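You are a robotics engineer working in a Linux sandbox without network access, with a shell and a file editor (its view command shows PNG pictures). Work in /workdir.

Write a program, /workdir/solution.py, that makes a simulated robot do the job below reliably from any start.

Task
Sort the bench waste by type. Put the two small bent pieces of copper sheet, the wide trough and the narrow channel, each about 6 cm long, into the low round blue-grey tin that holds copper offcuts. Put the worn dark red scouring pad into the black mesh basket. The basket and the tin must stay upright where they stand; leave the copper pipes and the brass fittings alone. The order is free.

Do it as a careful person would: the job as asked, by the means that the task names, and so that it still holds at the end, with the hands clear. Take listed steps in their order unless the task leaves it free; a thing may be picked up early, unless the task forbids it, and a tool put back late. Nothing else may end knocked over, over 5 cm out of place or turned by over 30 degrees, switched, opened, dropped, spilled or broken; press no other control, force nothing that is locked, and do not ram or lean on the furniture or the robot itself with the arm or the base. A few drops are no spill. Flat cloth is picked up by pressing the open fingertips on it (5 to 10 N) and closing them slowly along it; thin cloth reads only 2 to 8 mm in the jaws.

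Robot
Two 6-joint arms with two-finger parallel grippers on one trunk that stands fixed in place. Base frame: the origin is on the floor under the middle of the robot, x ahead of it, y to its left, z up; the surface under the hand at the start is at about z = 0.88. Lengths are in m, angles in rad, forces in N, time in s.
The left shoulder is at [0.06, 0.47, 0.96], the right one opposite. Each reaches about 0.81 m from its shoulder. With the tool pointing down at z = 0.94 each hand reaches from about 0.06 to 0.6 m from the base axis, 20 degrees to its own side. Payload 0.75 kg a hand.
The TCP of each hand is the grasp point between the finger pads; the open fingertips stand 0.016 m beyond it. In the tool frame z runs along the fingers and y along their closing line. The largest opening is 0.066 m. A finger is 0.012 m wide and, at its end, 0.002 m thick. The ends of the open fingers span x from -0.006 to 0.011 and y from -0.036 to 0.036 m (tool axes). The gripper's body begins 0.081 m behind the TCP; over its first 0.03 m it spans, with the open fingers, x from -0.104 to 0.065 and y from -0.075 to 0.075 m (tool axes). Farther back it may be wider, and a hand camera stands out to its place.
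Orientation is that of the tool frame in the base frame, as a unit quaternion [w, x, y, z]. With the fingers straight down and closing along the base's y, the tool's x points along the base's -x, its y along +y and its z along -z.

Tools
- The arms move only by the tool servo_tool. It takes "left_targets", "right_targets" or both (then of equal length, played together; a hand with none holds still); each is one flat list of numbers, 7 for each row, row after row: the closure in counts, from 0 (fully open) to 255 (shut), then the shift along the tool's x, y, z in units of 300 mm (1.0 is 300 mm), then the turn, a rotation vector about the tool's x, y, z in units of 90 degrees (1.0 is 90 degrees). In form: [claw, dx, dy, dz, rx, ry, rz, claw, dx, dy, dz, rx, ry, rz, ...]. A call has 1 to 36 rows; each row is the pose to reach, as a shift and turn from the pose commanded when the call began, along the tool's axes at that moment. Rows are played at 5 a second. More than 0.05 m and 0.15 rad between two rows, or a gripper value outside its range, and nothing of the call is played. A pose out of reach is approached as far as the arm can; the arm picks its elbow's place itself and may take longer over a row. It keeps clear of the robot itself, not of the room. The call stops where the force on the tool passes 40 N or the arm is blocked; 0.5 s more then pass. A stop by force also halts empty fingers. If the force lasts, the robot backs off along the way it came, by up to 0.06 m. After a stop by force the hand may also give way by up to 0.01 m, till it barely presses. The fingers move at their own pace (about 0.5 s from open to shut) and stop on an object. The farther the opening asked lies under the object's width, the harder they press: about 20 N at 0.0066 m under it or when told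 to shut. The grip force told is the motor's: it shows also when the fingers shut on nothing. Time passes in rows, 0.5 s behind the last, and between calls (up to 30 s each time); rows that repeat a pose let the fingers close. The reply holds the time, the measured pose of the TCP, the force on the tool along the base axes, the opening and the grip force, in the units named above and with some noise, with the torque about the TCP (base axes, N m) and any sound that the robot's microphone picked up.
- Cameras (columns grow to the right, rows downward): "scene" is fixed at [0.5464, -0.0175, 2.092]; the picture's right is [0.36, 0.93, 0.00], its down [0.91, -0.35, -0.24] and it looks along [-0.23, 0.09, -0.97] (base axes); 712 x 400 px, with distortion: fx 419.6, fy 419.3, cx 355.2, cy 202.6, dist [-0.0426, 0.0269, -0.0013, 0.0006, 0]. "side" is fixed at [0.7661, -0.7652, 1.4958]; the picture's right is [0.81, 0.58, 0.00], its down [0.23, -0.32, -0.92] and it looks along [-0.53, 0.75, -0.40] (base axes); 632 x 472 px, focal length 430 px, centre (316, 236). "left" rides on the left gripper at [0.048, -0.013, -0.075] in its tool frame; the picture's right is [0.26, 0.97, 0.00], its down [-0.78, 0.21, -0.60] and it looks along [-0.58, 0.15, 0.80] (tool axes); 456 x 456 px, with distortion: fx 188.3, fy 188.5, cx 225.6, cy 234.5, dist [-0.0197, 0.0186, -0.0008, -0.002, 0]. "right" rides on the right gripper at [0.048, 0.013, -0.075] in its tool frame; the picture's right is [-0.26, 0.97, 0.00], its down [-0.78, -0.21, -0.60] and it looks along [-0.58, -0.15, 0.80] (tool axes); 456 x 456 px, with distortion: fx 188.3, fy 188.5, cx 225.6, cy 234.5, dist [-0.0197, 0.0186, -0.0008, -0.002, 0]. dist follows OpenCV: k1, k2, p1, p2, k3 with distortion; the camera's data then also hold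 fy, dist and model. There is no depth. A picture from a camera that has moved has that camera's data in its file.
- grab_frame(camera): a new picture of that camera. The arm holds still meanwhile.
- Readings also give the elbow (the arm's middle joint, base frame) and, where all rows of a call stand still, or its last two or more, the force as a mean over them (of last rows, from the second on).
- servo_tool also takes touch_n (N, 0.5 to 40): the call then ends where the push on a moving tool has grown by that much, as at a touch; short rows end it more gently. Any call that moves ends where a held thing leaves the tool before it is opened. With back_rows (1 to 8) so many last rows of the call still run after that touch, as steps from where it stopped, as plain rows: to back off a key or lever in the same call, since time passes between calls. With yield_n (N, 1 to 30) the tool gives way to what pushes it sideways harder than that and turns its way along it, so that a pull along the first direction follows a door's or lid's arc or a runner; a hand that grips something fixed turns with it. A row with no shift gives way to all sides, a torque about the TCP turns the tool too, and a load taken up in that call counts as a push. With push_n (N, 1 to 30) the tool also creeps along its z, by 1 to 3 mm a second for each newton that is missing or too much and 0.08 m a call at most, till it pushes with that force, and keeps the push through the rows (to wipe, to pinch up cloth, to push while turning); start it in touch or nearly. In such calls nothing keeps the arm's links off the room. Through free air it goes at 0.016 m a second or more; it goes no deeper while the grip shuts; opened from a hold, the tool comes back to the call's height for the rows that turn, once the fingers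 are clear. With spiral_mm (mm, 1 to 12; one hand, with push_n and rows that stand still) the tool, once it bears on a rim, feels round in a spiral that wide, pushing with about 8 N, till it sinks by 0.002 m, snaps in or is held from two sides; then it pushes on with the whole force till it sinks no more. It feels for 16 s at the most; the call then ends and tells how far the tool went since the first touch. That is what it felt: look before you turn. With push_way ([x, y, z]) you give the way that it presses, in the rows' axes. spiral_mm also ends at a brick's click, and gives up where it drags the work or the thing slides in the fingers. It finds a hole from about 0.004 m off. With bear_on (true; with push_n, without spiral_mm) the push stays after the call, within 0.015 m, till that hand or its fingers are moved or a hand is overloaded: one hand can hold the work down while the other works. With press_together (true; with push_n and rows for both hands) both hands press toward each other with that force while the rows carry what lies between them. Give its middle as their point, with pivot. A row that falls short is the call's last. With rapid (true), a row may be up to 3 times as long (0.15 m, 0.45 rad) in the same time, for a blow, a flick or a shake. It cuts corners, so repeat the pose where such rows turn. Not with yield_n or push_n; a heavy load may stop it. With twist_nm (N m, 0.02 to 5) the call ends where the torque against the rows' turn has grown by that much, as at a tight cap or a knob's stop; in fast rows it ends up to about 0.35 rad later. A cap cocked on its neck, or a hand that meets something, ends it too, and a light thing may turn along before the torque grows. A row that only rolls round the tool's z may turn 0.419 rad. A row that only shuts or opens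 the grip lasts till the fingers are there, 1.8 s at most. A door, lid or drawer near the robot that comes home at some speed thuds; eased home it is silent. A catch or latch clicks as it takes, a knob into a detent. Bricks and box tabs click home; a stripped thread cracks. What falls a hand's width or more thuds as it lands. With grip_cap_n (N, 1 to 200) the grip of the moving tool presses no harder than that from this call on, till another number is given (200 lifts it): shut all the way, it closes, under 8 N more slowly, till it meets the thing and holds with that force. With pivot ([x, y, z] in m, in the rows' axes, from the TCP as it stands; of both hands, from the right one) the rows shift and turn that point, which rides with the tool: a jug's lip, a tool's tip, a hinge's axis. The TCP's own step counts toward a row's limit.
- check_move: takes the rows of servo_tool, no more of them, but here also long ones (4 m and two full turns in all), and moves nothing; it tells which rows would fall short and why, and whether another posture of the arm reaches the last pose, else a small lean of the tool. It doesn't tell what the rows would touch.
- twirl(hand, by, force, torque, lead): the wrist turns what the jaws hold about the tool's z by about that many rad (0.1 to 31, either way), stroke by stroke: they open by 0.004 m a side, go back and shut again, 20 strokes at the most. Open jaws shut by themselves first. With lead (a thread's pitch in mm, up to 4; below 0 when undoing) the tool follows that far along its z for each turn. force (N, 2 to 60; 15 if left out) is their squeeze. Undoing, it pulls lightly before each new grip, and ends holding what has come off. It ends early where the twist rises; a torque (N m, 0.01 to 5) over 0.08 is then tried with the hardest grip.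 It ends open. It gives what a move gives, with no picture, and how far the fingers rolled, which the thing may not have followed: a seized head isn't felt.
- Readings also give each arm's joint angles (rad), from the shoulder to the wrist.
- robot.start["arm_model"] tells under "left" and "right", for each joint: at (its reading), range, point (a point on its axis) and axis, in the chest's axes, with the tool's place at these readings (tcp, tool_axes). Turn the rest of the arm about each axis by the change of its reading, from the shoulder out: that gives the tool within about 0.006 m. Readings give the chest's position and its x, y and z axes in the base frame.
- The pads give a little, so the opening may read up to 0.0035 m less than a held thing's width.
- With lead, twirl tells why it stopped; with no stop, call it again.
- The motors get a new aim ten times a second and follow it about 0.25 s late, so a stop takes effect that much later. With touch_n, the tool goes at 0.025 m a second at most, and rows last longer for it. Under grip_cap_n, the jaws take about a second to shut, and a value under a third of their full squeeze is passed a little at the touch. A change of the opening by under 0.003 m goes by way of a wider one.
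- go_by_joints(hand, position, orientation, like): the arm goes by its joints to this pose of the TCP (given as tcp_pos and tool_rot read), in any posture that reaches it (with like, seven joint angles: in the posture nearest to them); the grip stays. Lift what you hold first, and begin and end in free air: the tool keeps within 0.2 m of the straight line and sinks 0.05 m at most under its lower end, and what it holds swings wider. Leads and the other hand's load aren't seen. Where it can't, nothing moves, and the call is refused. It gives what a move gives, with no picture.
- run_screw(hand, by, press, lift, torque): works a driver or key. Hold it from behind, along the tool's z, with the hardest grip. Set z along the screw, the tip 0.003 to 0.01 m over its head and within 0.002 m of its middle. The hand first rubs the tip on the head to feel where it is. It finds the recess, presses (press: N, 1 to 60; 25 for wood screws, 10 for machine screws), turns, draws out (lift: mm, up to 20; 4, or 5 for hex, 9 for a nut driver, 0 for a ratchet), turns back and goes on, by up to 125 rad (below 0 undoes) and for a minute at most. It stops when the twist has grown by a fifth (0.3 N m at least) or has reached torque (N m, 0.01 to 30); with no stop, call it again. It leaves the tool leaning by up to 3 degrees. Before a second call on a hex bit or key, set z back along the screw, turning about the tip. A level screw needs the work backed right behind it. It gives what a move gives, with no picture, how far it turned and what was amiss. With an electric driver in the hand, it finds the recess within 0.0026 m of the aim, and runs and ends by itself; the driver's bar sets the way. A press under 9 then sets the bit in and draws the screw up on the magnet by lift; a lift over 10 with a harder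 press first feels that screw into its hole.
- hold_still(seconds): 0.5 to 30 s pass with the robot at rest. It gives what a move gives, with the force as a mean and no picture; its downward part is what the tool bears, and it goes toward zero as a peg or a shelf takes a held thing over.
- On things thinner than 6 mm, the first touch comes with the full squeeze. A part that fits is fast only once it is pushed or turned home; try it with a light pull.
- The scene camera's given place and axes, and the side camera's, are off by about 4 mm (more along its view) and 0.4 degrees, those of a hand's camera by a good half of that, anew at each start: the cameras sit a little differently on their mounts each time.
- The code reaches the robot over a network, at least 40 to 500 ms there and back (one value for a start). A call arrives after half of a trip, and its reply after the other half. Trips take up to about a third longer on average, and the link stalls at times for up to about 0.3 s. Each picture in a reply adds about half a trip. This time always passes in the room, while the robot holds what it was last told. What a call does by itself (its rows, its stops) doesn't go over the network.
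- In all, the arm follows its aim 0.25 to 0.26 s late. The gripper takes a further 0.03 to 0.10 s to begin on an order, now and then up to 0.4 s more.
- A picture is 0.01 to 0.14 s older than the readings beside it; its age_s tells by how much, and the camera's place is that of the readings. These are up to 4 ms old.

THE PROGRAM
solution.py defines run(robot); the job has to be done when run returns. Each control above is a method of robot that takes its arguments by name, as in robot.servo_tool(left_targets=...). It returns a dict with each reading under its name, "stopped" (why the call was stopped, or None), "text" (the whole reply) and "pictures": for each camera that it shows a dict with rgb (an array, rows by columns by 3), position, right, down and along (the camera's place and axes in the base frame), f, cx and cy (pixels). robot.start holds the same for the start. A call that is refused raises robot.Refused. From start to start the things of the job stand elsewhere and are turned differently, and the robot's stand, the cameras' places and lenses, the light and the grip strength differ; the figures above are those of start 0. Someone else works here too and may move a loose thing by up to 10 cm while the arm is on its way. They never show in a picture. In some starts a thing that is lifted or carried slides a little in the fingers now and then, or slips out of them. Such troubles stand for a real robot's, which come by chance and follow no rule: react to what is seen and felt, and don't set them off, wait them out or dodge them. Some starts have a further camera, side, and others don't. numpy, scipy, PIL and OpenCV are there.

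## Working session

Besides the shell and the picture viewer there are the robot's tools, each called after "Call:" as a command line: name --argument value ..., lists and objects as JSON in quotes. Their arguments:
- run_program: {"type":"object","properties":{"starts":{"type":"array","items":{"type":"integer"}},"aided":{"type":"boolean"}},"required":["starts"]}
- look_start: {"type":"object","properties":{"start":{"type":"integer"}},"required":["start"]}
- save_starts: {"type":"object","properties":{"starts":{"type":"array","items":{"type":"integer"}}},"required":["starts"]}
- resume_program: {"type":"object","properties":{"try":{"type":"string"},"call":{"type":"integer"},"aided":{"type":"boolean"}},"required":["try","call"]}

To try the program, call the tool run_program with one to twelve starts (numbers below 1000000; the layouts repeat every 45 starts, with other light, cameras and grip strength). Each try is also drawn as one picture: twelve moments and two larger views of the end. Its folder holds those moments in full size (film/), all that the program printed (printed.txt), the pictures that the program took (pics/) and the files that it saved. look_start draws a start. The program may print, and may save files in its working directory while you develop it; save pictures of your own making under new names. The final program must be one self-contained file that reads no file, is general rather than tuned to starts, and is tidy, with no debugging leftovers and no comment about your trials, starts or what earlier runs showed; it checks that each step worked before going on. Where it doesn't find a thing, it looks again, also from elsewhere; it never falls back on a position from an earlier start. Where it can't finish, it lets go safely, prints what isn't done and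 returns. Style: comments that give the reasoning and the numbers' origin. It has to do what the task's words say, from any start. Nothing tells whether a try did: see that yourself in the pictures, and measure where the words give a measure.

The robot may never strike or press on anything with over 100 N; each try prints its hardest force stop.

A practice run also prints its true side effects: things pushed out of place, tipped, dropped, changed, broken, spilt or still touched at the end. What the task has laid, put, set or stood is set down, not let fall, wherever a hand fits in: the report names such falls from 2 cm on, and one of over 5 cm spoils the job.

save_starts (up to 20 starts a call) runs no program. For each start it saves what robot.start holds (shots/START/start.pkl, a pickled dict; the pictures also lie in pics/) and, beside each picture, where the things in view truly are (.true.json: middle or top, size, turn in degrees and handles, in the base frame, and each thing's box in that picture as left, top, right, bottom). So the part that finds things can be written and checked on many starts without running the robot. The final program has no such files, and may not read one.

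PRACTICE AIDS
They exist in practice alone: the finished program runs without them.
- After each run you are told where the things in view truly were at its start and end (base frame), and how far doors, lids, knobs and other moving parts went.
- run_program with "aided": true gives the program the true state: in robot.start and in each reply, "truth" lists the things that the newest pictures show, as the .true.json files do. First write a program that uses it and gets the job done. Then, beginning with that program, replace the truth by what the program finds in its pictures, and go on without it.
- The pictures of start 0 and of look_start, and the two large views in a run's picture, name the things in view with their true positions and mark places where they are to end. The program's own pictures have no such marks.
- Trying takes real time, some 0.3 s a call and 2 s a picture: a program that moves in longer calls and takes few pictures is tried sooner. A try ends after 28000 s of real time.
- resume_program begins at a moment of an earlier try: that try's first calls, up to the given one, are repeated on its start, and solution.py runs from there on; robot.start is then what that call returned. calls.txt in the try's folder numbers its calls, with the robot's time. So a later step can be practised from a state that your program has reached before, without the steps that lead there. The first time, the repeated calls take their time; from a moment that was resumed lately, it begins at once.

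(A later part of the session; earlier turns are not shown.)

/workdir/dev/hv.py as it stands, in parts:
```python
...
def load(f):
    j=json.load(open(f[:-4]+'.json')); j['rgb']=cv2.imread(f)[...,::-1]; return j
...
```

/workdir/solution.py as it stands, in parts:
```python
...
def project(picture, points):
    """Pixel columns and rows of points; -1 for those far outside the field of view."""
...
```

Call:
run_program --starts '[35,36,37,38,39,40,41,42,43,44]'

```text
start 35: the program ran to its end; ended at 147 s after 90 calls; force stops 0; side effects: none; picture: runs/061_start35/film.png
truly, at the start (base frame, m): copper trough middle [0.554, 0.007, 0.884], turned -34.0 degrees; scrap tin middle [0.437, -0.238, 0.903], turned 54.0 degrees; copper channel middle [0.528, -0.074, 0.884], turned -9.0 degrees; scouring pad middle [0.417, -0.029, 0.886]; waste paper basket middle [0.409, 0.26, 1.025], turned -17.0 degrees; wire brush middle [0.31, 0.57, 0.9], turned -88.0 degrees; copper boiler plate middle [0.549, 0.51, 0.883], turned -90.0 degrees; pipe offcut middle [0.451, -0.247, 0.887], turned 54.0 degrees; pipe offcut middle [0.437, -0.237, 0.887], turned 54.0 degrees; pipe offcut middle [0.423, -0.227, 0.887], turned 54.0 degrees; union nut on the gauge pipe middle [0.533, -0.256, 0.886], turned -89.0 degrees; steel parts tray middle [0.59, -0.61, 0.891], turned 0.0 degrees; steel cab side middle [0.547, 0.68, 0.881], turned -90.0 degrees; pressure gauge middle [0.602, -0.267, 0.89], turned -89.0 degrees; bent copper pipe middle [0.61, -0.333, 0.887], turned -90.0 degrees; timer dial middle [0.671, 0.536, 0.918], turned to 0.0 degrees (shut 0.0, open 120.0)
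truly, at the end (base frame, m): copper trough middle [0.436, -0.243, 0.892], turned -20.0 degrees; scrap tin middle [0.437, -0.238, 0.903], turned 54.0 degrees; copper channel middle [0.436, -0.252, 0.899], turned -14.0 degrees; scouring pad middle [0.371, 0.27, 0.89]; waste paper basket middle [0.409, 0.26, 1.025], turned -17.0 degrees; wire brush middle [0.31, 0.57, 0.9], turned -88.0 degrees; vice jaw middle [0.264, 0.9, 0.948], slid to 0.0 (shut 0.0, open 0.08); pen middle [0.35, -0.83, 0.885], turned -85.0 degrees; copper boiler plate middle [0.549, 0.51, 0.883], turned -90.0 degrees
truly, parts that move: timer dial turns from 0 (shut) to 120 (open) degrees: 0 at the start, 0 to 0 on the way, 0 at the end; vice jaw slides from 0 (shut) to 80 (open) mm: 0 at the start, 0 to 0 on the way, 0 at the end; valve adjuster turns from -180 (shut) to 180 (open) degrees: 0 at the start, 0 to 0 on the way, 0 at the end; valve adjuster turns from -180 (shut) to 180 (open) degrees: -0 at the start, -0 to -0 on the way, -0 at the end; valve adjuster turns from -180 (shut) to 180 (open) degrees: 0 at the start, 0 to 0 on the way, -0 at the end; start button slides from 0 (shut) to 3 (open) mm: -0 at the start, -0 to -0 on the way, -0 at the end; valve spindle slides from 0 (shut) to 2 (open) mm: -0 at the start, -0 to -0 on the way, -0 at the end
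All sorted.

start 36: the program ran to its end; ended at 234 s after 125 calls; force stops 0; side effects: none; picture: runs/061_start36/film.png
truly, at the start (base frame, m): copper trough middle [0.491, -0.041, 0.884], turned -13.0 degrees; scrap tin middle [0.323, -0.33, 0.903], turned -41.0 degrees; copper channel middle [0.482, -0.181, 0.884], turned 9.0 degrees; scouring pad middle [0.258, -0.106, 0.886]; waste paper basket middle [0.443, 0.23, 1.025], turned 6.0 degrees; wire brush middle [0.26, 0.52, 0.9], turned -88.0 degrees; pipe offcut middle [0.312, -0.343, 0.887], turned -41.0 degrees; pipe offcut middle [0.324, -0.33, 0.887], turned -41.0 degrees; pipe offcut middle [0.335, -0.317, 0.887], turned -41.0 degrees; copper boiler plate middle [0.499, 0.46, 0.883], turned -90.0 degrees; union nut on the gauge pipe middle [0.483, -0.306, 0.886], turned -89.0 degrees; union nut on the bent pipe middle [0.525, -0.364, 0.885], turned -90.0 degrees; steel cab side middle [0.497, 0.63, 0.881], turned -90.0 degrees; pressure gauge middle [0.552, -0.317, 0.89], turned -89.0 degrees; bent copper pipe middle [0.56, -0.383, 0.887], turned -90.0 degrees; thick copper pipe middle [0.544, -0.295, 0.887], turned -90.0 degrees
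truly, at the end (base frame, m): copper trough middle [0.318, -0.322, 0.893], turned -35.0 degrees; scrap tin middle [0.322, -0.331, 0.903], turned -41.0 degrees; copper channel middle [0.317, -0.332, 0.895], turned 12.0 degrees; scouring pad middle [0.417, 0.207, 0.89]; waste paper basket middle [0.443, 0.23, 1.025], turned 6.0 degrees; wire brush middle [0.26, 0.52, 0.9], turned -88.0 degrees; vice jaw middle [0.214, 0.85, 0.948], slid to 0.0 (shut 0.0, open 0.08); steel cab side middle [0.497, 0.63, 0.881], turned -90.0 degrees; copper boiler plate middle [0.499, 0.46, 0.883], turned -90.0 degrees; vice screw bar middle [0.135, 0.85, 0.926], turned to 0.0 degrees (shut 0.0, open 200.0); steel parts tray middle [0.54, -0.66, 0.891], turned 0.0 degrees
truly, parts that move: vice jaw slides from 0 (shut) to 80 (open) mm: 0 at the start, 0 to 0 on the way, 0 at the end; vice screw bar turns from 0 (shut) to 200 (open) degrees: 0 at the start, 0 to 0 on the way, 0 at the end; bath lid turns from 0 (shut) to 105 (open) degrees: -0 at the start, -0 to -0 on the way, -0 at the end; valve adjuster turns from -180 (shut) to 180 (open) degrees: 0 at the start, 0 to 0 on the way, -0 at the end; timer dial turns from 0 (shut) to 120 (open) degrees: 0 at the start, 0 to 0 on the way, 0 at the end; start button slides from 0 (shut) to 3 (open) mm: -0 at the start, -0 to -0 on the way, -0 at the end; valve adjuster turns from -180 (shut) to 180 (open) degrees: 0 at the start, 0 to 0 on the way, 0 at the end; valve adjuster turns from -180 (shut) to 180 (open) degrees: -0 at the start, -0 to -0 on the way, -0 at the end
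Looking again: the pad was not delivered.
All sorted.

start 37: the program ran to its end; ended at 262 s after 158 calls; force stops 0; side effects: none; picture: runs/061_start37/film.png
truly, at the start (base frame, m): copper trough middle [0.459, -0.113, 0.884], turned -149.0 degrees; scrap tin middle [0.368, -0.343, 0.903], turned 73.0 degrees; copper channel middle [0.464, -0.215, 0.884], turned 49.0 degrees; scouring pad middle [0.267, -0.215, 0.886]; waste paper basket middle [0.295, 0.1, 1.025], turned -2.0 degrees; wire brush middle [0.26, 0.42, 0.9], turned -88.0 degrees; pipe offcut middle [0.351, -0.337, 0.887], turned 73.0 degrees; pipe offcut middle [0.368, -0.342, 0.887], turned 73.0 degrees; pipe offcut middle [0.384, -0.348, 0.887], turned 73.0 degrees; union nut on the gauge pipe middle [0.483, -0.406, 0.886], turned -89.0 degrees; steel cab side middle [0.497, 0.53, 0.881], turned -90.0 degrees; copper boiler plate middle [0.499, 0.36, 0.883], turned -90.0 degrees; vice jaw middle [0.214, 0.75, 0.948], slid to 0.0 (shut 0.0, open 0.08); pressure gauge middle [0.552, -0.417, 0.89], turned -89.0 degrees; thick copper pipe middle [0.544, -0.395, 0.887], turned -90.0 degrees; bent copper pipe middle [0.56, -0.483, 0.887], turned -90.0 degrees
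truly, at the end (base frame, m): copper trough middle [0.358, -0.341, 0.894], turned -175.0 degrees; scrap tin middle [0.368, -0.343, 0.903], turned 73.0 degrees; copper channel middle [0.364, -0.345, 0.899], turned 64.0 degrees; scouring pad middle [0.27, 0.139, 0.89]; waste paper basket middle [0.295, 0.1, 1.025], turned -2.0 degrees; vice jaw middle [0.214, 0.75, 0.948], slid to 0.0 (shut 0.0, open 0.08); wire brush middle [0.26, 0.42, 0.9], turned -88.0 degrees; vice screw bar middle [0.135, 0.75, 0.926], turned to 0.0 degrees (shut 0.0, open 200.0); steel cab side middle [0.497, 0.53, 0.881], turned -90.0 degrees; pipe offcut middle [0.389, -0.358, 0.887], turned 45.0 degrees; pipe offcut middle [0.351, -0.337, 0.887], turned 73.0 degrees; union nut on the gauge pipe middle [0.483, -0.406, 0.886], turned -89.0 degrees; union nut on the bent pipe middle [0.525, -0.464, 0.885], turned -90.0 degrees
truly, parts that move: vice jaw slides from 0 (shut) to 80 (open) mm: 0 at the start, 0 to 0 on the way, 0 at the end; vice screw bar turns from 0 (shut) to 200 (open) degrees: 0 at the start, 0 to 0 on the way, 0 at the end; valve adjuster turns from -180 (shut) to 180 (open) degrees: 0 at the start, 0 to 0 on the way, -0 at the end; bath lid turns from 0 (shut) to 105 (open) degrees: -0 at the start, -0 to -0 on the way, -0 at the end; start button slides from 0 (shut) to 3 (open) mm: -0 at the start, -0 to -0 on the way, -0 at the end; timer dial turns from 0 (shut) to 120 (open) degrees: 0 at the start, 0 to 0 on the way, 0 at the end; valve adjuster turns from -180 (shut) to 180 (open) degrees: 0 at the start, 0 to 0 on the way, 0 at the end; valve adjuster turns from -180 (shut) to 180 (open) degrees: -0 at the start, -0 to -0 on the way, -0 at the end
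Looking again: the pad was not delivered.
All sorted.

start 38: the program ran to its end; ended at 249 s after 147 calls; force stops 0; side effects: none; picture: runs/061_start38/film.png
truly, at the start (base frame, m): copper trough middle [0.513, -0.1, 0.884], turned -101.0 degrees; scrap tin middle [0.281, -0.298, 0.903], turned -141.0 degrees; copper channel middle [0.536, -0.206, 0.884], turned 175.0 degrees; scouring pad middle [0.397, -0.128, 0.886]; waste paper basket middle [0.321, 0.103, 1.025], turned 10.0 degrees; wire brush middle [0.26, 0.47, 0.9], turned -88.0 degrees; pipe offcut middle [0.292, -0.312, 0.887], turned -141.0 degrees; pipe offcut middle [0.281, -0.299, 0.887], turned -141.0 degrees; pipe offcut middle [0.27, -0.285, 0.887], turned -141.0 degrees; copper boiler plate middle [0.499, 0.41, 0.883], turned -90.0 degrees; union nut on the gauge pipe middle [0.483, -0.356, 0.886], turned -89.0 degrees; steel cab side middle [0.497, 0.58, 0.881], turned -90.0 degrees; union nut on the bent pipe middle [0.525, -0.414, 0.885], turned -90.0 degrees; pressure gauge middle [0.552, -0.367, 0.89], turned -89.0 degrees; thick copper pipe middle [0.544, -0.345, 0.887], turned -90.0 degrees; bent copper pipe middle [0.56, -0.433, 0.887], turned -90.0 degrees
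truly, at the end (base frame, m): copper trough middle [0.277, -0.293, 0.888], turned -21.0 degrees; scrap tin middle [0.281, -0.301, 0.903], turned -139.0 degrees; copper channel middle [0.274, -0.3, 0.889], turned -152.0 degrees; scouring pad middle [0.293, 0.146, 0.89]; waste paper basket middle [0.321, 0.103, 1.025], turned 10.0 degrees; wire brush middle [0.26, 0.47, 0.9], turned -88.0 degrees; steel cab side middle [0.497, 0.58, 0.881], turned -90.0 degrees; pipe offcut middle [0.295, -0.318, 0.887], turned -137.0 degrees; copper boiler plate middle [0.499, 0.41, 0.883], turned -90.0 degrees
truly, parts that move: vice jaw slides from 0 (shut) to 80 (open) mm: 0 at the start, 0 to 0 on the way, 0 at the end; valve lever turns from 0 (shut) to 60 (open) degrees: -0 at the start, -0 to -0 on the way, -0 at the end; valve adjuster turns from -180 (shut) to 180 (open) degrees: 0 at the start, 0 to 0 on the way, 0 at the end; valve adjuster turns from -180 (shut) to 180 (open) degrees: -0 at the start, -0 to -0 on the way, -0 at the end; valve adjuster turns from -180 (shut) to 180 (open) degrees: 0 at the start, 0 to 0 on the way, -0 at the end; timer dial turns from 0 (shut) to 120 (open) degrees: 0 at the start, 0 to 0 on the way, 0 at the end
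Carrying the channel: stopped in row 5 (right hand): the held thing left the tool; the commanded pose is now the measured one.
Looking again: the channel was not delivered.
Looking again: no channel where it was seen.
All sorted.

start 39: the program ran to its end; ended at 244 s after 157 calls; force stops 0; side effects: none; picture: runs/061_start39/film.png
truly, at the start (base frame, m): copper trough middle [0.475, -0.067, 0.884], turned 104.0 degrees; scrap tin middle [0.282, -0.358, 0.903], turned 118.0 degrees; copper channel middle [0.554, -0.097, 0.884], turned -107.0 degrees; scouring pad middle [0.319, -0.119, 0.886]; waste paper basket middle [0.304, 0.111, 1.025], turned 178.0 degrees; wire brush middle [0.26, 0.52, 0.9], turned -88.0 degrees; pipe offcut middle [0.266, -0.366, 0.887], turned 118.0 degrees; pipe offcut middle [0.281, -0.358, 0.887], turned 118.0 degrees; pipe offcut middle [0.296, -0.35, 0.887], turned 118.0 degrees; copper boiler plate middle [0.499, 0.46, 0.883], turned -90.0 degrees; steel cab side middle [0.497, 0.63, 0.881], turned -90.0 degrees; pressure gauge middle [0.552, -0.317, 0.89], turned -89.0 degrees; bent copper pipe middle [0.56, -0.383, 0.887], turned -90.0 degrees; thick copper pipe middle [0.544, -0.295, 0.887], turned -90.0 degrees; timer dial middle [0.621, 0.486, 0.918], turned to 0.0 degrees (shut 0.0, open 120.0); steel parts tray middle [0.54, -0.66, 0.891], turned 0.0 degrees
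truly, at the end (base frame, m): copper trough middle [0.286, -0.356, 0.893], turned 143.0 degrees; scrap tin middle [0.282, -0.358, 0.903], turned 118.0 degrees; copper channel middle [0.27, -0.357, 0.899], turned -123.0 degrees; scouring pad middle [0.297, 0.14, 0.89]; waste paper basket middle [0.304, 0.111, 1.025], turned 178.0 degrees; wire brush middle [0.26, 0.52, 0.9], turned -88.0 degrees; vice jaw middle [0.214, 0.85, 0.948], slid to 0.0 (shut 0.0, open 0.08); pipe offcut middle [0.296, -0.35, 0.887], turned 118.0 degrees; steel cab side middle [0.497, 0.63, 0.881], turned -90.0 degrees; vice screw bar middle [0.135, 0.85, 0.926], turned to 0.0 degrees (shut 0.0, open 200.0); copper boiler plate middle [0.499, 0.46, 0.883], turned -90.0 degrees
truly, parts that move: timer dial turns from 0 (shut) to 120 (open) degrees: 0 at the start, 0 to 0 on the way, 0 at the end; vice jaw slides from 0 (shut) to 80 (open) mm: 0 at the start, 0 to 0 on the way, 0 at the end; vice screw bar turns from 0 (shut) to 200 (open) degrees: 0 at the start, 0 to 0 on the way, 0 at the end; bath lid turns from 0 (shut) to 105 (open) degrees: -0 at the start, -0 to -0 on the way, -0 at the end; valve adjuster turns from -180 (shut) to 180 (open) degrees: 0 at the start, 0 to 0 on the way, 0 at the end; valve adjuster turns from -180 (shut) to 180 (open) degrees: 0 at the start, 0 to 0 on the way, 0 at the end; valve adjuster turns from -180 (shut) to 180 (open) degrees: -0 at the start, -0 to -0 on the way, -0 at the end; valve spindle slides from 0 (shut) to 2 (open) mm: -0 at the start, -0 to -0 on the way, -0 at the end
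Looking again: the pad was not delivered.
All sorted.

start 40: the program ran to its end; ended at 191 s after 123 calls; force stops 0; side effects: none; picture: runs/061_start40/film.png
truly, at the start (base frame, m): copper trough middle [0.605, -0.065, 0.884], turned -87.0 degrees; scrap tin middle [0.423, -0.119, 0.903], turned -101.0 degrees; copper channel middle [0.543, -0.087, 0.884], turned 86.0 degrees; scouring pad middle [0.281, -0.139, 0.886]; waste paper basket middle [0.404, 0.201, 1.025], turned 57.0 degrees; wire brush middle [0.31, 0.57, 0.9], turned -88.0 degrees; copper boiler plate middle [0.549, 0.51, 0.883], turned -90.0 degrees; union nut on the gauge pipe middle [0.533, -0.256, 0.886], turned -89.0 degrees; steel parts tray middle [0.59, -0.61, 0.891], turned 0.0 degrees; steel cab side middle [0.547, 0.68, 0.881], turned -90.0 degrees; pressure gauge middle [0.602, -0.267, 0.89], turned -89.0 degrees; bent copper pipe middle [0.61, -0.333, 0.887], turned -90.0 degrees; timer dial middle [0.671, 0.536, 0.918], turned to 0.0 degrees (shut 0.0, open 120.0); pen middle [0.35, -0.83, 0.885], turned -85.0 degrees
truly, at the end (base frame, m): copper trough middle [0.417, -0.128, 0.899], turned -149.0 degrees; scrap tin middle [0.423, -0.119, 0.903], turned -101.0 degrees; copper channel middle [0.428, -0.119, 0.893], turned 155.0 degrees; scouring pad middle [0.361, 0.219, 0.89]; waste paper basket middle [0.404, 0.201, 1.025], turned 57.0 degrees; wire brush middle [0.31, 0.57, 0.9], turned -88.0 degrees; pen middle [0.35, -0.83, 0.885], turned -85.0 degrees; vice jaw middle [0.264, 0.9, 0.948], slid to 0.0 (shut 0.0, open 0.08)
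truly, parts that move: timer dial turns from 0 (shut) to 120 (open) degrees: 0 at the start, 0 to 0 on the way, 0 at the end; vice jaw slides from 0 (shut) to 80 (open) mm: 0 at the start, 0 to 0 on the way, 0 at the end; valve adjuster turns from -180 (shut) to 180 (open) degrees: 0 at the start, 0 to 0 on the way, 0 at the end; valve adjuster turns from -180 (shut) to 180 (open) degrees: -0 at the start, -0 to -0 on the way, -0 at the end; valve adjuster turns from -180 (shut) to 180 (open) degrees: 0 at the start, 0 to 0 on the way, 0 at the end; valve spindle slides from 0 (shut) to 2 (open) mm: -0 at the start, -0 to -0 on the way, -0 at the end
All sorted.

start 41: the program ran to its end; ended at 242 s after 150 calls; force stops 0; side effects: none; picture: runs/061_start41/film.png
truly, at the start (base frame, m): copper trough middle [0.567, 0.057, 0.884], turned -58.0 degrees; scrap tin middle [0.442, -0.228, 0.903], turned 76.0 degrees; copper channel middle [0.541, -0.006, 0.884], turned 1.0 degrees; scouring pad middle [0.332, -0.02, 0.886]; waste paper basket middle [0.435, 0.335, 1.025], turned 174.0 degrees; wire brush middle [0.31, 0.67, 0.9], turned -88.0 degrees; pen middle [0.35, -0.73, 0.885], turned -85.0 degrees; pipe offcut middle [0.425, -0.223, 0.887], turned 76.0 degrees; pipe offcut middle [0.442, -0.228, 0.887], turned 76.0 degrees; index card middle [0.435, -0.715, 0.88], turned -87.0 degrees; copper boiler plate middle [0.549, 0.61, 0.883], turned -90.0 degrees; steel parts tray middle [0.59, -0.51, 0.891], turned 0.0 degrees; pump lever middle [0.634, -0.73, 1.033], turned to -0.0 degrees (shut 0.0, open 30.0); blanking plug middle [0.645, -0.635, 0.916], turned -90.0 degrees
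truly, at the end (base frame, m): copper trough middle [0.439, -0.228, 0.893], turned -56.0 degrees; scrap tin middle [0.442, -0.228, 0.903], turned 76.0 degrees; copper channel middle [0.441, -0.233, 0.895], turned -8.0 degrees; scouring pad middle [0.392, 0.351, 0.89]; waste paper basket middle [0.435, 0.335, 1.025], turned 174.0 degrees; wire brush middle [0.31, 0.67, 0.9], turned -88.0 degrees; pen middle [0.35, -0.73, 0.885], turned -85.0 degrees; index card middle [0.435, -0.715, 0.88], turned -87.0 degrees; pump lever middle [0.634, -0.73, 1.033], turned to -0.0 degrees (shut 0.0, open 30.0); copper boiler plate middle [0.549, 0.61, 0.883], turned -90.0 degrees
truly, parts that move: pump lever turns from 0 (shut) to 30 (open) degrees: -0 at the start, -0 to -0 on the way, -0 at the end; valve adjuster turns from -180 (shut) to 180 (open) degrees: 0 at the start, 0 to 0 on the way, -0 at the end; valve adjuster turns from -180 (shut) to 180 (open) degrees: 0 at the start, 0 to 0 on the way, 0 at the end; valve adjuster turns from -180 (shut) to 180 (open) degrees: -0 at the start, -0 to -0 on the way, -0 at the end; timer dial turns from 0 (shut) to 120 (open) degrees: 0 at the start, 0 to 0 on the way, 0 at the end; valve lever turns from 0 (shut) to 60 (open) degrees: -0 at the start, -0 to -0 on the way, -0 at the end
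All sorted.

start 42: the program ran to its end; ended at 193 s after 117 calls; force stops 0; side effects: none; picture: runs/061_start42/film.png
truly, at the start (base frame, m): copper trough middle [0.605, -0.265, 0.884], turned -87.0 degrees; scrap tin middle [0.349, -0.497, 0.903], turned -174.0 degrees; copper channel middle [0.527, -0.291, 0.884], turned 49.0 degrees; scouring pad middle [0.363, -0.275, 0.886]; waste paper basket middle [0.426, 0.032, 1.025], turned 25.0 degrees; pipe offcut middle [0.347, -0.481, 0.887], turned -174.0 degrees; pipe offcut middle [0.349, -0.498, 0.887], turned -174.0 degrees; pipe offcut middle [0.351, -0.514, 0.887], turned -174.0 degrees; wire brush middle [0.31, 0.37, 0.9], turned -88.0 degrees; vice jaw middle [0.264, 0.7, 0.948], slid to 0.0 (shut 0.0, open 0.08); vice screw bar middle [0.185, 0.7, 0.926], turned to 0.0 degrees (shut 0.0, open 200.0); steel cab side middle [0.547, 0.48, 0.881], turned -90.0 degrees; pressure gauge middle [0.602, -0.467, 0.89], turned -89.0 degrees; thick copper pipe middle [0.594, -0.445, 0.887], turned -90.0 degrees; copper boiler plate middle [0.549, 0.31, 0.883], turned -90.0 degrees; thin copper pipe middle [0.62, -0.451, 0.882], turned -90.0 degrees
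truly, at the end (base frame, m): copper trough middle [0.345, -0.501, 0.895], turned -75.0 degrees; scrap tin middle [0.349, -0.497, 0.903], turned -174.0 degrees; copper channel middle [0.349, -0.496, 0.888], turned 13.0 degrees; scouring pad middle [0.422, 0.07, 0.89]; waste paper basket middle [0.426, 0.032, 1.025], turned 25.0 degrees; wire brush middle [0.31, 0.37, 0.9], turned -88.0 degrees
truly, parts that move: vice jaw slides from 0 (shut) to 80 (open) mm: 0 at the start, 0 to 0 on the way, 0 at the end; vice screw bar turns from 0 (shut) to 200 (open) degrees: 0 at the start, 0 to 0 on the way, 0 at the end; valve adjuster turns from -180 (shut) to 180 (open) degrees: 0 at the start, 0 to 0 on the way, -0 at the end; bath lid turns from 0 (shut) to 105 (open) degrees: -0 at the start, -0 to -0 on the way, -0 at the end; timer dial turns from 0 (shut) to 120 (open) degrees: 0 at the start, 0 to 0 on the way, 0 at the end; start button slides from 0 (shut) to 3 (open) mm: -0 at the start, -0 to -0 on the way, -0 at the end; valve adjuster turns from -180 (shut) to 180 (open) degrees: 0 at the start, 0 to 0 on the way, 0 at the end; valve adjuster turns from -180 (shut) to 180 (open) degrees: -0 at the start, -0 to -0 on the way, -0 at the end
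Looking again: no channel where it was seen.
All sorted.

start 43: the program ran to its end; ended at 285 s after 150 calls; force stops 0; side effects: none; picture: runs/061_start43/film.png
truly, at the start (base frame, m): copper trough middle [0.54, -0.036, 0.884], turned 55.0 degrees; scrap tin middle [0.358, -0.289, 0.903], turned 180.0 degrees; copper channel middle [0.6, -0.131, 0.884], turned -99.0 degrees; scouring pad middle [0.351, -0.018, 0.886]; waste paper basket middle [0.385, 0.261, 1.025], turned 88.0 degrees; wire brush middle [0.31, 0.57, 0.9], turned -88.0 degrees; pipe offcut middle [0.358, -0.307, 0.887], turned 180.0 degrees; pipe offcut middle [0.358, -0.29, 0.887], turned 180.0 degrees; pipe offcut middle [0.358, -0.273, 0.887], turned 180.0 degrees; copper boiler plate middle [0.549, 0.51, 0.883], turned -90.0 degrees; union nut on the bent pipe middle [0.575, -0.314, 0.885], turned -90.0 degrees; union nut on the gauge pipe middle [0.533, -0.256, 0.886], turned -89.0 degrees; steel parts tray middle [0.59, -0.61, 0.891], turned 0.0 degrees; steel cab side middle [0.547, 0.68, 0.881], turned -90.0 degrees; pressure gauge middle [0.602, -0.267, 0.89], turned -89.0 degrees; bent copper pipe middle [0.61, -0.333, 0.887], turned -90.0 degrees
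truly, at the end (base frame, m): copper trough middle [0.36, -0.29, 0.894], turned -4.0 degrees; scrap tin middle [0.358, -0.289, 0.903], turned 180.0 degrees; copper channel middle [0.356, -0.295, 0.896], turned -136.0 degrees; scouring pad middle [0.358, 0.273, 0.919]; waste paper basket middle [0.385, 0.261, 1.025], turned 88.0 degrees; wire brush middle [0.31, 0.57, 0.9], turned -88.0 degrees; vice jaw middle [0.264, 0.9, 0.948], slid to 0.0 (shut 0.0, open 0.08); pen middle [0.35, -0.83, 0.885], turned -85.0 degrees; copper boiler plate middle [0.549, 0.51, 0.883], turned -90.0 degrees
truly, parts that move: vice jaw slides from 0 (shut) to 80 (open) mm: 0 at the start, 0 to 0 on the way, 0 at the end; valve adjuster turns from -180 (shut) to 180 (open) degrees: 0 at the start, 0 to 0 on the way, -0 at the end; bath lid turns from 0 (shut) to 105 (open) degrees: -0 at the start, -0 to -0 on the way, -0 at the end; timer dial turns from 0 (shut) to 120 (open) degrees: 0 at the start, 0 to 0 on the way, 0 at the end; start button slides from 0 (shut) to 3 (open) mm: -0 at the start, -0 to -0 on the way, -0 at the end; valve adjuster turns from -180 (shut) to 180 (open) degrees: 0 at the start, 0 to 0 on the way, 0 at the end; valve adjuster turns from -180 (shut) to 180 (open) degrees: -0 at the start, -0 to -0 on the way, -0 at the end; pump lever turns from 0 (shut) to 30 (open) degrees: -0 at the start, -0 to -0 on the way, -0 at the end
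Looking again: the pad was not delivered.
All sorted.

start 44: the program ran to its end; ended at 228 s after 117 calls; force stops 0; side effects: none; picture: runs/061_start44/film.png
truly, at the start (base frame, m): copper trough middle [0.529, -0.173, 0.884], turned -124.0 degrees; scrap tin middle [0.389, -0.324, 0.903], turned 11.0 degrees; copper channel middle [0.525, -0.263, 0.884], turned 9.0 degrees; scouring pad middle [0.249, -0.166, 0.886]; waste paper basket middle [0.348, 0.079, 1.025], turned 40.0 degrees; wire brush middle [0.26, 0.42, 0.9], turned -88.0 degrees; pipe offcut middle [0.392, -0.34, 0.887], turned 11.0 degrees; pipe offcut middle [0.389, -0.323, 0.887], turned 11.0 degrees; pipe offcut middle [0.386, -0.307, 0.887], turned 11.0 degrees; union nut on the gauge pipe middle [0.483, -0.406, 0.886], turned -89.0 degrees; steel cab side middle [0.497, 0.53, 0.881], turned -90.0 degrees; copper boiler plate middle [0.499, 0.36, 0.883], turned -90.0 degrees; vice jaw middle [0.214, 0.75, 0.948], slid to 0.0 (shut 0.0, open 0.08); pressure gauge middle [0.552, -0.417, 0.89], turned -89.0 degrees; thick copper pipe middle [0.544, -0.395, 0.887], turned -90.0 degrees; bent copper pipe middle [0.56, -0.483, 0.887], turned -90.0 degrees
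truly, at the end (base frame, m): copper trough middle [0.378, -0.322, 0.889], turned 162.0 degrees; scrap tin middle [0.386, -0.325, 0.903], turned 11.0 degrees; copper channel middle [0.387, -0.329, 0.891], turned 32.0 degrees; scouring pad middle [0.315, 0.112, 0.89]; waste paper basket middle [0.348, 0.079, 1.025], turned 40.0 degrees; vice jaw middle [0.214, 0.75, 0.948], slid to 0.0 (shut 0.0, open 0.08); wire brush middle [0.26, 0.42, 0.9], turned -88.0 degrees; vice screw bar middle [0.135, 0.75, 0.926], turned to 0.0 degrees (shut 0.0, open 200.0); steel cab side middle [0.497, 0.53, 0.881], turned -90.0 degrees; pipe offcut middle [0.395, -0.35, 0.887], turned -8.0 degrees; pipe offcut middle [0.395, -0.344, 0.887], turned 27.0 degrees; union nut on the gauge pipe middle [0.483, -0.406, 0.886], turned -89.0 degrees
truly, parts that move: vice jaw slides from 0 (shut) to 80 (open) mm: 0 at the start, 0 to 0 on the way, 0 at the end; vice screw bar turns from 0 (shut) to 200 (open) degrees: 0 at the start, 0 to 0 on the way, 0 at the end; valve adjuster turns from -180 (shut) to 180 (open) degrees: -0 at the start, -0 to -0 on the way, -0 at the end; bath lid turns from 0 (shut) to 105 (open) degrees: -0 at the start, -0 to -0 on the way, -0 at the end; timer dial turns from 0 (shut) to 120 (open) degrees: 0 at the start, 0 to 0 on the way, 0 at the end; valve adjuster turns from -180 (shut) to 180 (open) degrees: 0 at the start, 0 to 0 on the way, 0 at the end; valve adjuster turns from -180 (shut) to 180 (open) degrees: -0 at the start, -0 to -0 on the way, -0 at the end
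Looking again: no channel where it was seen.
All sorted.
```

View /workdir/runs/061_start43/film.png

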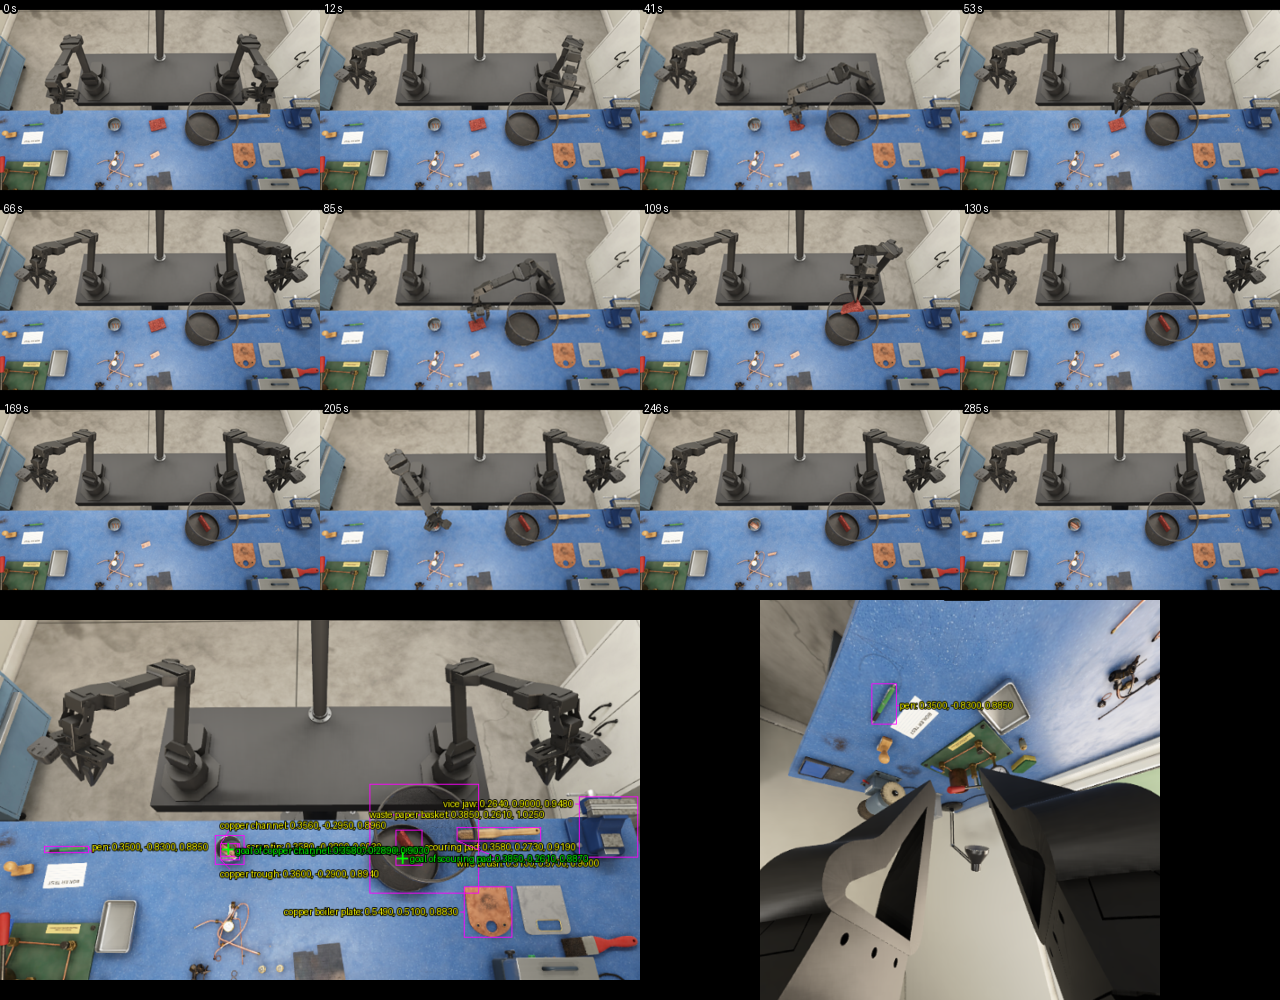

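```bash
cd /workdir; ls runs/061_start43 runs/061_start43/film; ls runs/061_start43/pics | grep png | tr '\n' ' '; echo; tail -5 runs/061_start43/calls.txt | cut -c1-200; cat dev/fin.py | head -30
```

```text
runs/061_start43:
calls.txt
film
film.png
pics
printed.txt
solution.py

runs/061_start43/film:
00_0s.png
01_12s.png
02_41s.png
03_53s.png
04_66s.png
05_85s.png
06_109s.png
07_130s.png
08_169s.png
09_205s.png
10_246s.png
11_285s.png
000_left.png 000_right.png 000_scene.png 000_side.png 004_scene.png 005_scene.png 007_scene.png 009_scene.png 011_left.png 013_left.png 031_scene.png 033_scene.png 035_scene.png 037_scene.png 039_scene.png 040_scene.png 042_scene.png 044_scene.png 046_left.png 048_left.png 061_scene.png 063_scene.png 065_scene.png 067_scene.png 073_scene.png 075_scene.png 079_right.png 081_right.png 096_scene.png 099_right.png 102_right.png 113_right.png 115_right.png 124_scene.png 126_right.png 129_right.png 142_scene.png 145_right.png 147_right.png 160_right.png 169_scene.png 
146 276.7 s servo_tool
147 278.3 s servo_tool
148 280.4 s servo_tool
149 284.7 s servo_tool
150 284.8 s grab_frame
import glob,re,sys,numpy as np
rows=[]
for pre in sys.argv[1:]:
  for d in sorted(glob.glob('/workdir/runs/%s*'%pre)):
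    last={}
    for l in open(d+'/log.txt'):
        if ' pic ' in l:
            for n in ('tin','trough','channel','pad','basket'):
                m=re.search(n+r' \[([^\]]*)\]',l)
                if m: last[n]=np.array(eval(m[1]))
    if 'tin' not in last: continue
    for n in ('trough','channel'):
        if n in last: rows.append((np.hypot(*(last[n]-last['tin'])[:2]),last[n][2],n,d.split('/')[-1]))
rows.sort(key=lambda r:-r[0])
print(len(rows))
for r in rows[:12]: print('%.4f %.4f %s %s'%r)
rows.sort(key=lambda r:-r[1]); print()
for r in rows[:8]: print('%.4f %.4f %s %s'%r)
```

```bash
cd /workdir; cat > /tmp/final_mont.py <<'E'
import glob,json,sys,numpy as np,cv2
sys.path.insert(0,'/workdir'); import solution as S
from PIL import Image
END={35:((.437,-.238),(.409,.26)),36:((.322,-.331),(.443,.23)),37:((.368,-.343),(.295,.1)),38:((.281,-.301),(.321,.103)),39:((.282,-.358),(.304,.111)),40:((.423,-.119),(.404,.201)),41:((.442,-.228),(.435,.335)),42:((.349,-.497),(.426,.032)),43:((.358,-.289),(.385,.261)),44:((.386,-.325),(.348,.079))}
tiles=[]
for s,(tin,bk) in END.items():
    f=sorted(glob.glob(f'runs/061_start{s}/pics/*_scene.png'))[-1]
    im=np.array(Image.open(f).convert('RGB')); c=json.load(open(f[:-4]+'.json'))
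    c={k:(np.array(v) if isinstance(v,list) else v) for k,v in c.items()}
    u,v=np.mgrid[0.13:0.70:0.0017,-0.62:0.5:0.0017]
    col,row=S.project(c,np.stack([u,v,0*u+0.89],-1))
    t=cv2.remap(im,col,row,cv2.INTER_CUBIC)
    cv2.putText(t,str(s),(5,25),0,0.8,(255,255,0),2); tiles.append(t)
Image.fromarray(np.vstack([np.hstack(tiles[i:i+2]) for i in range(0,10,2)])).save('view/final.png')
E
python3 /tmp/final_mont.py; rm -rf __pycache__; md5sum solution.py runs/061_start35/solution.py
```

```text
c08b44e80c5dfef32b3dd6f329c83f5e  solution.py
c08b44e80c5dfef32b3dd6f329c83f5e  runs/061_start35/solution.py
```

View /workdir/view/final.png

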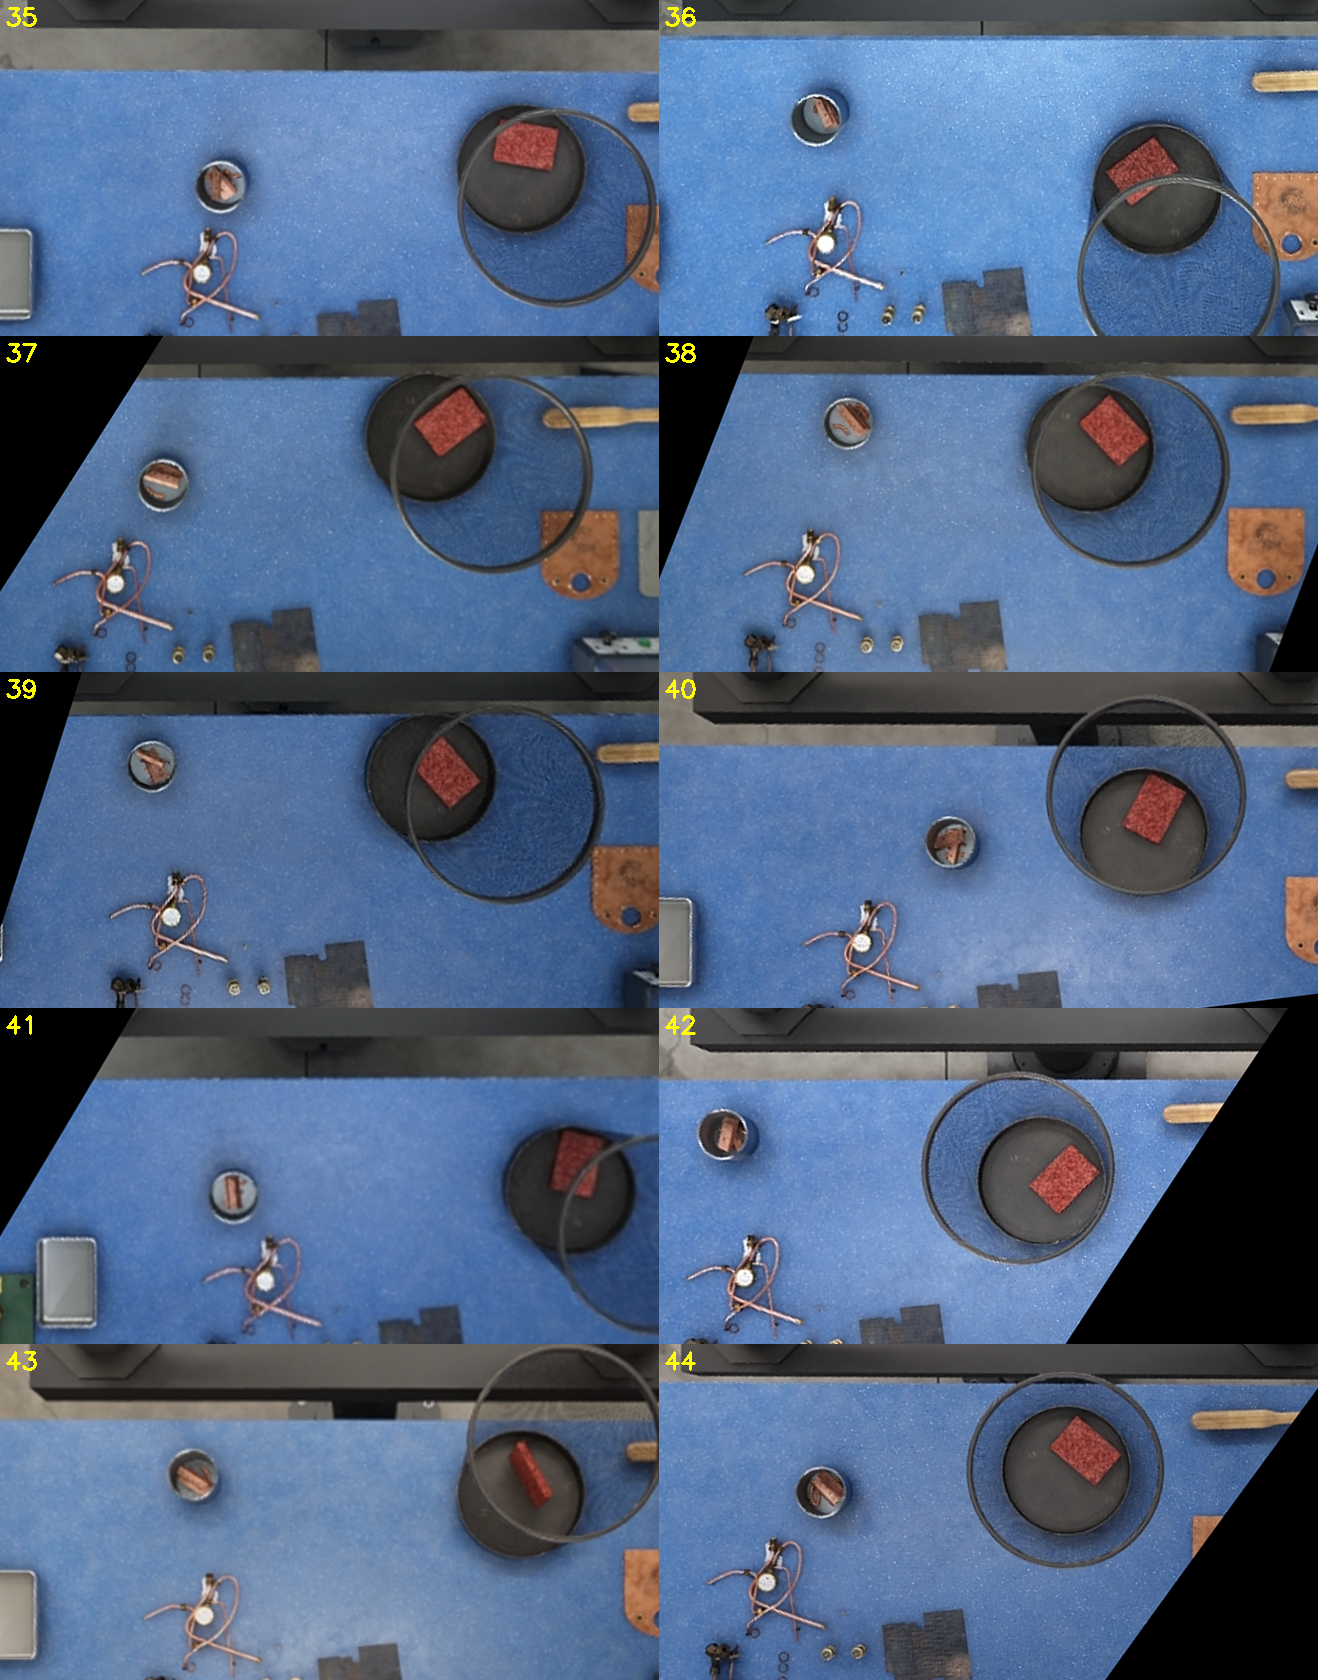

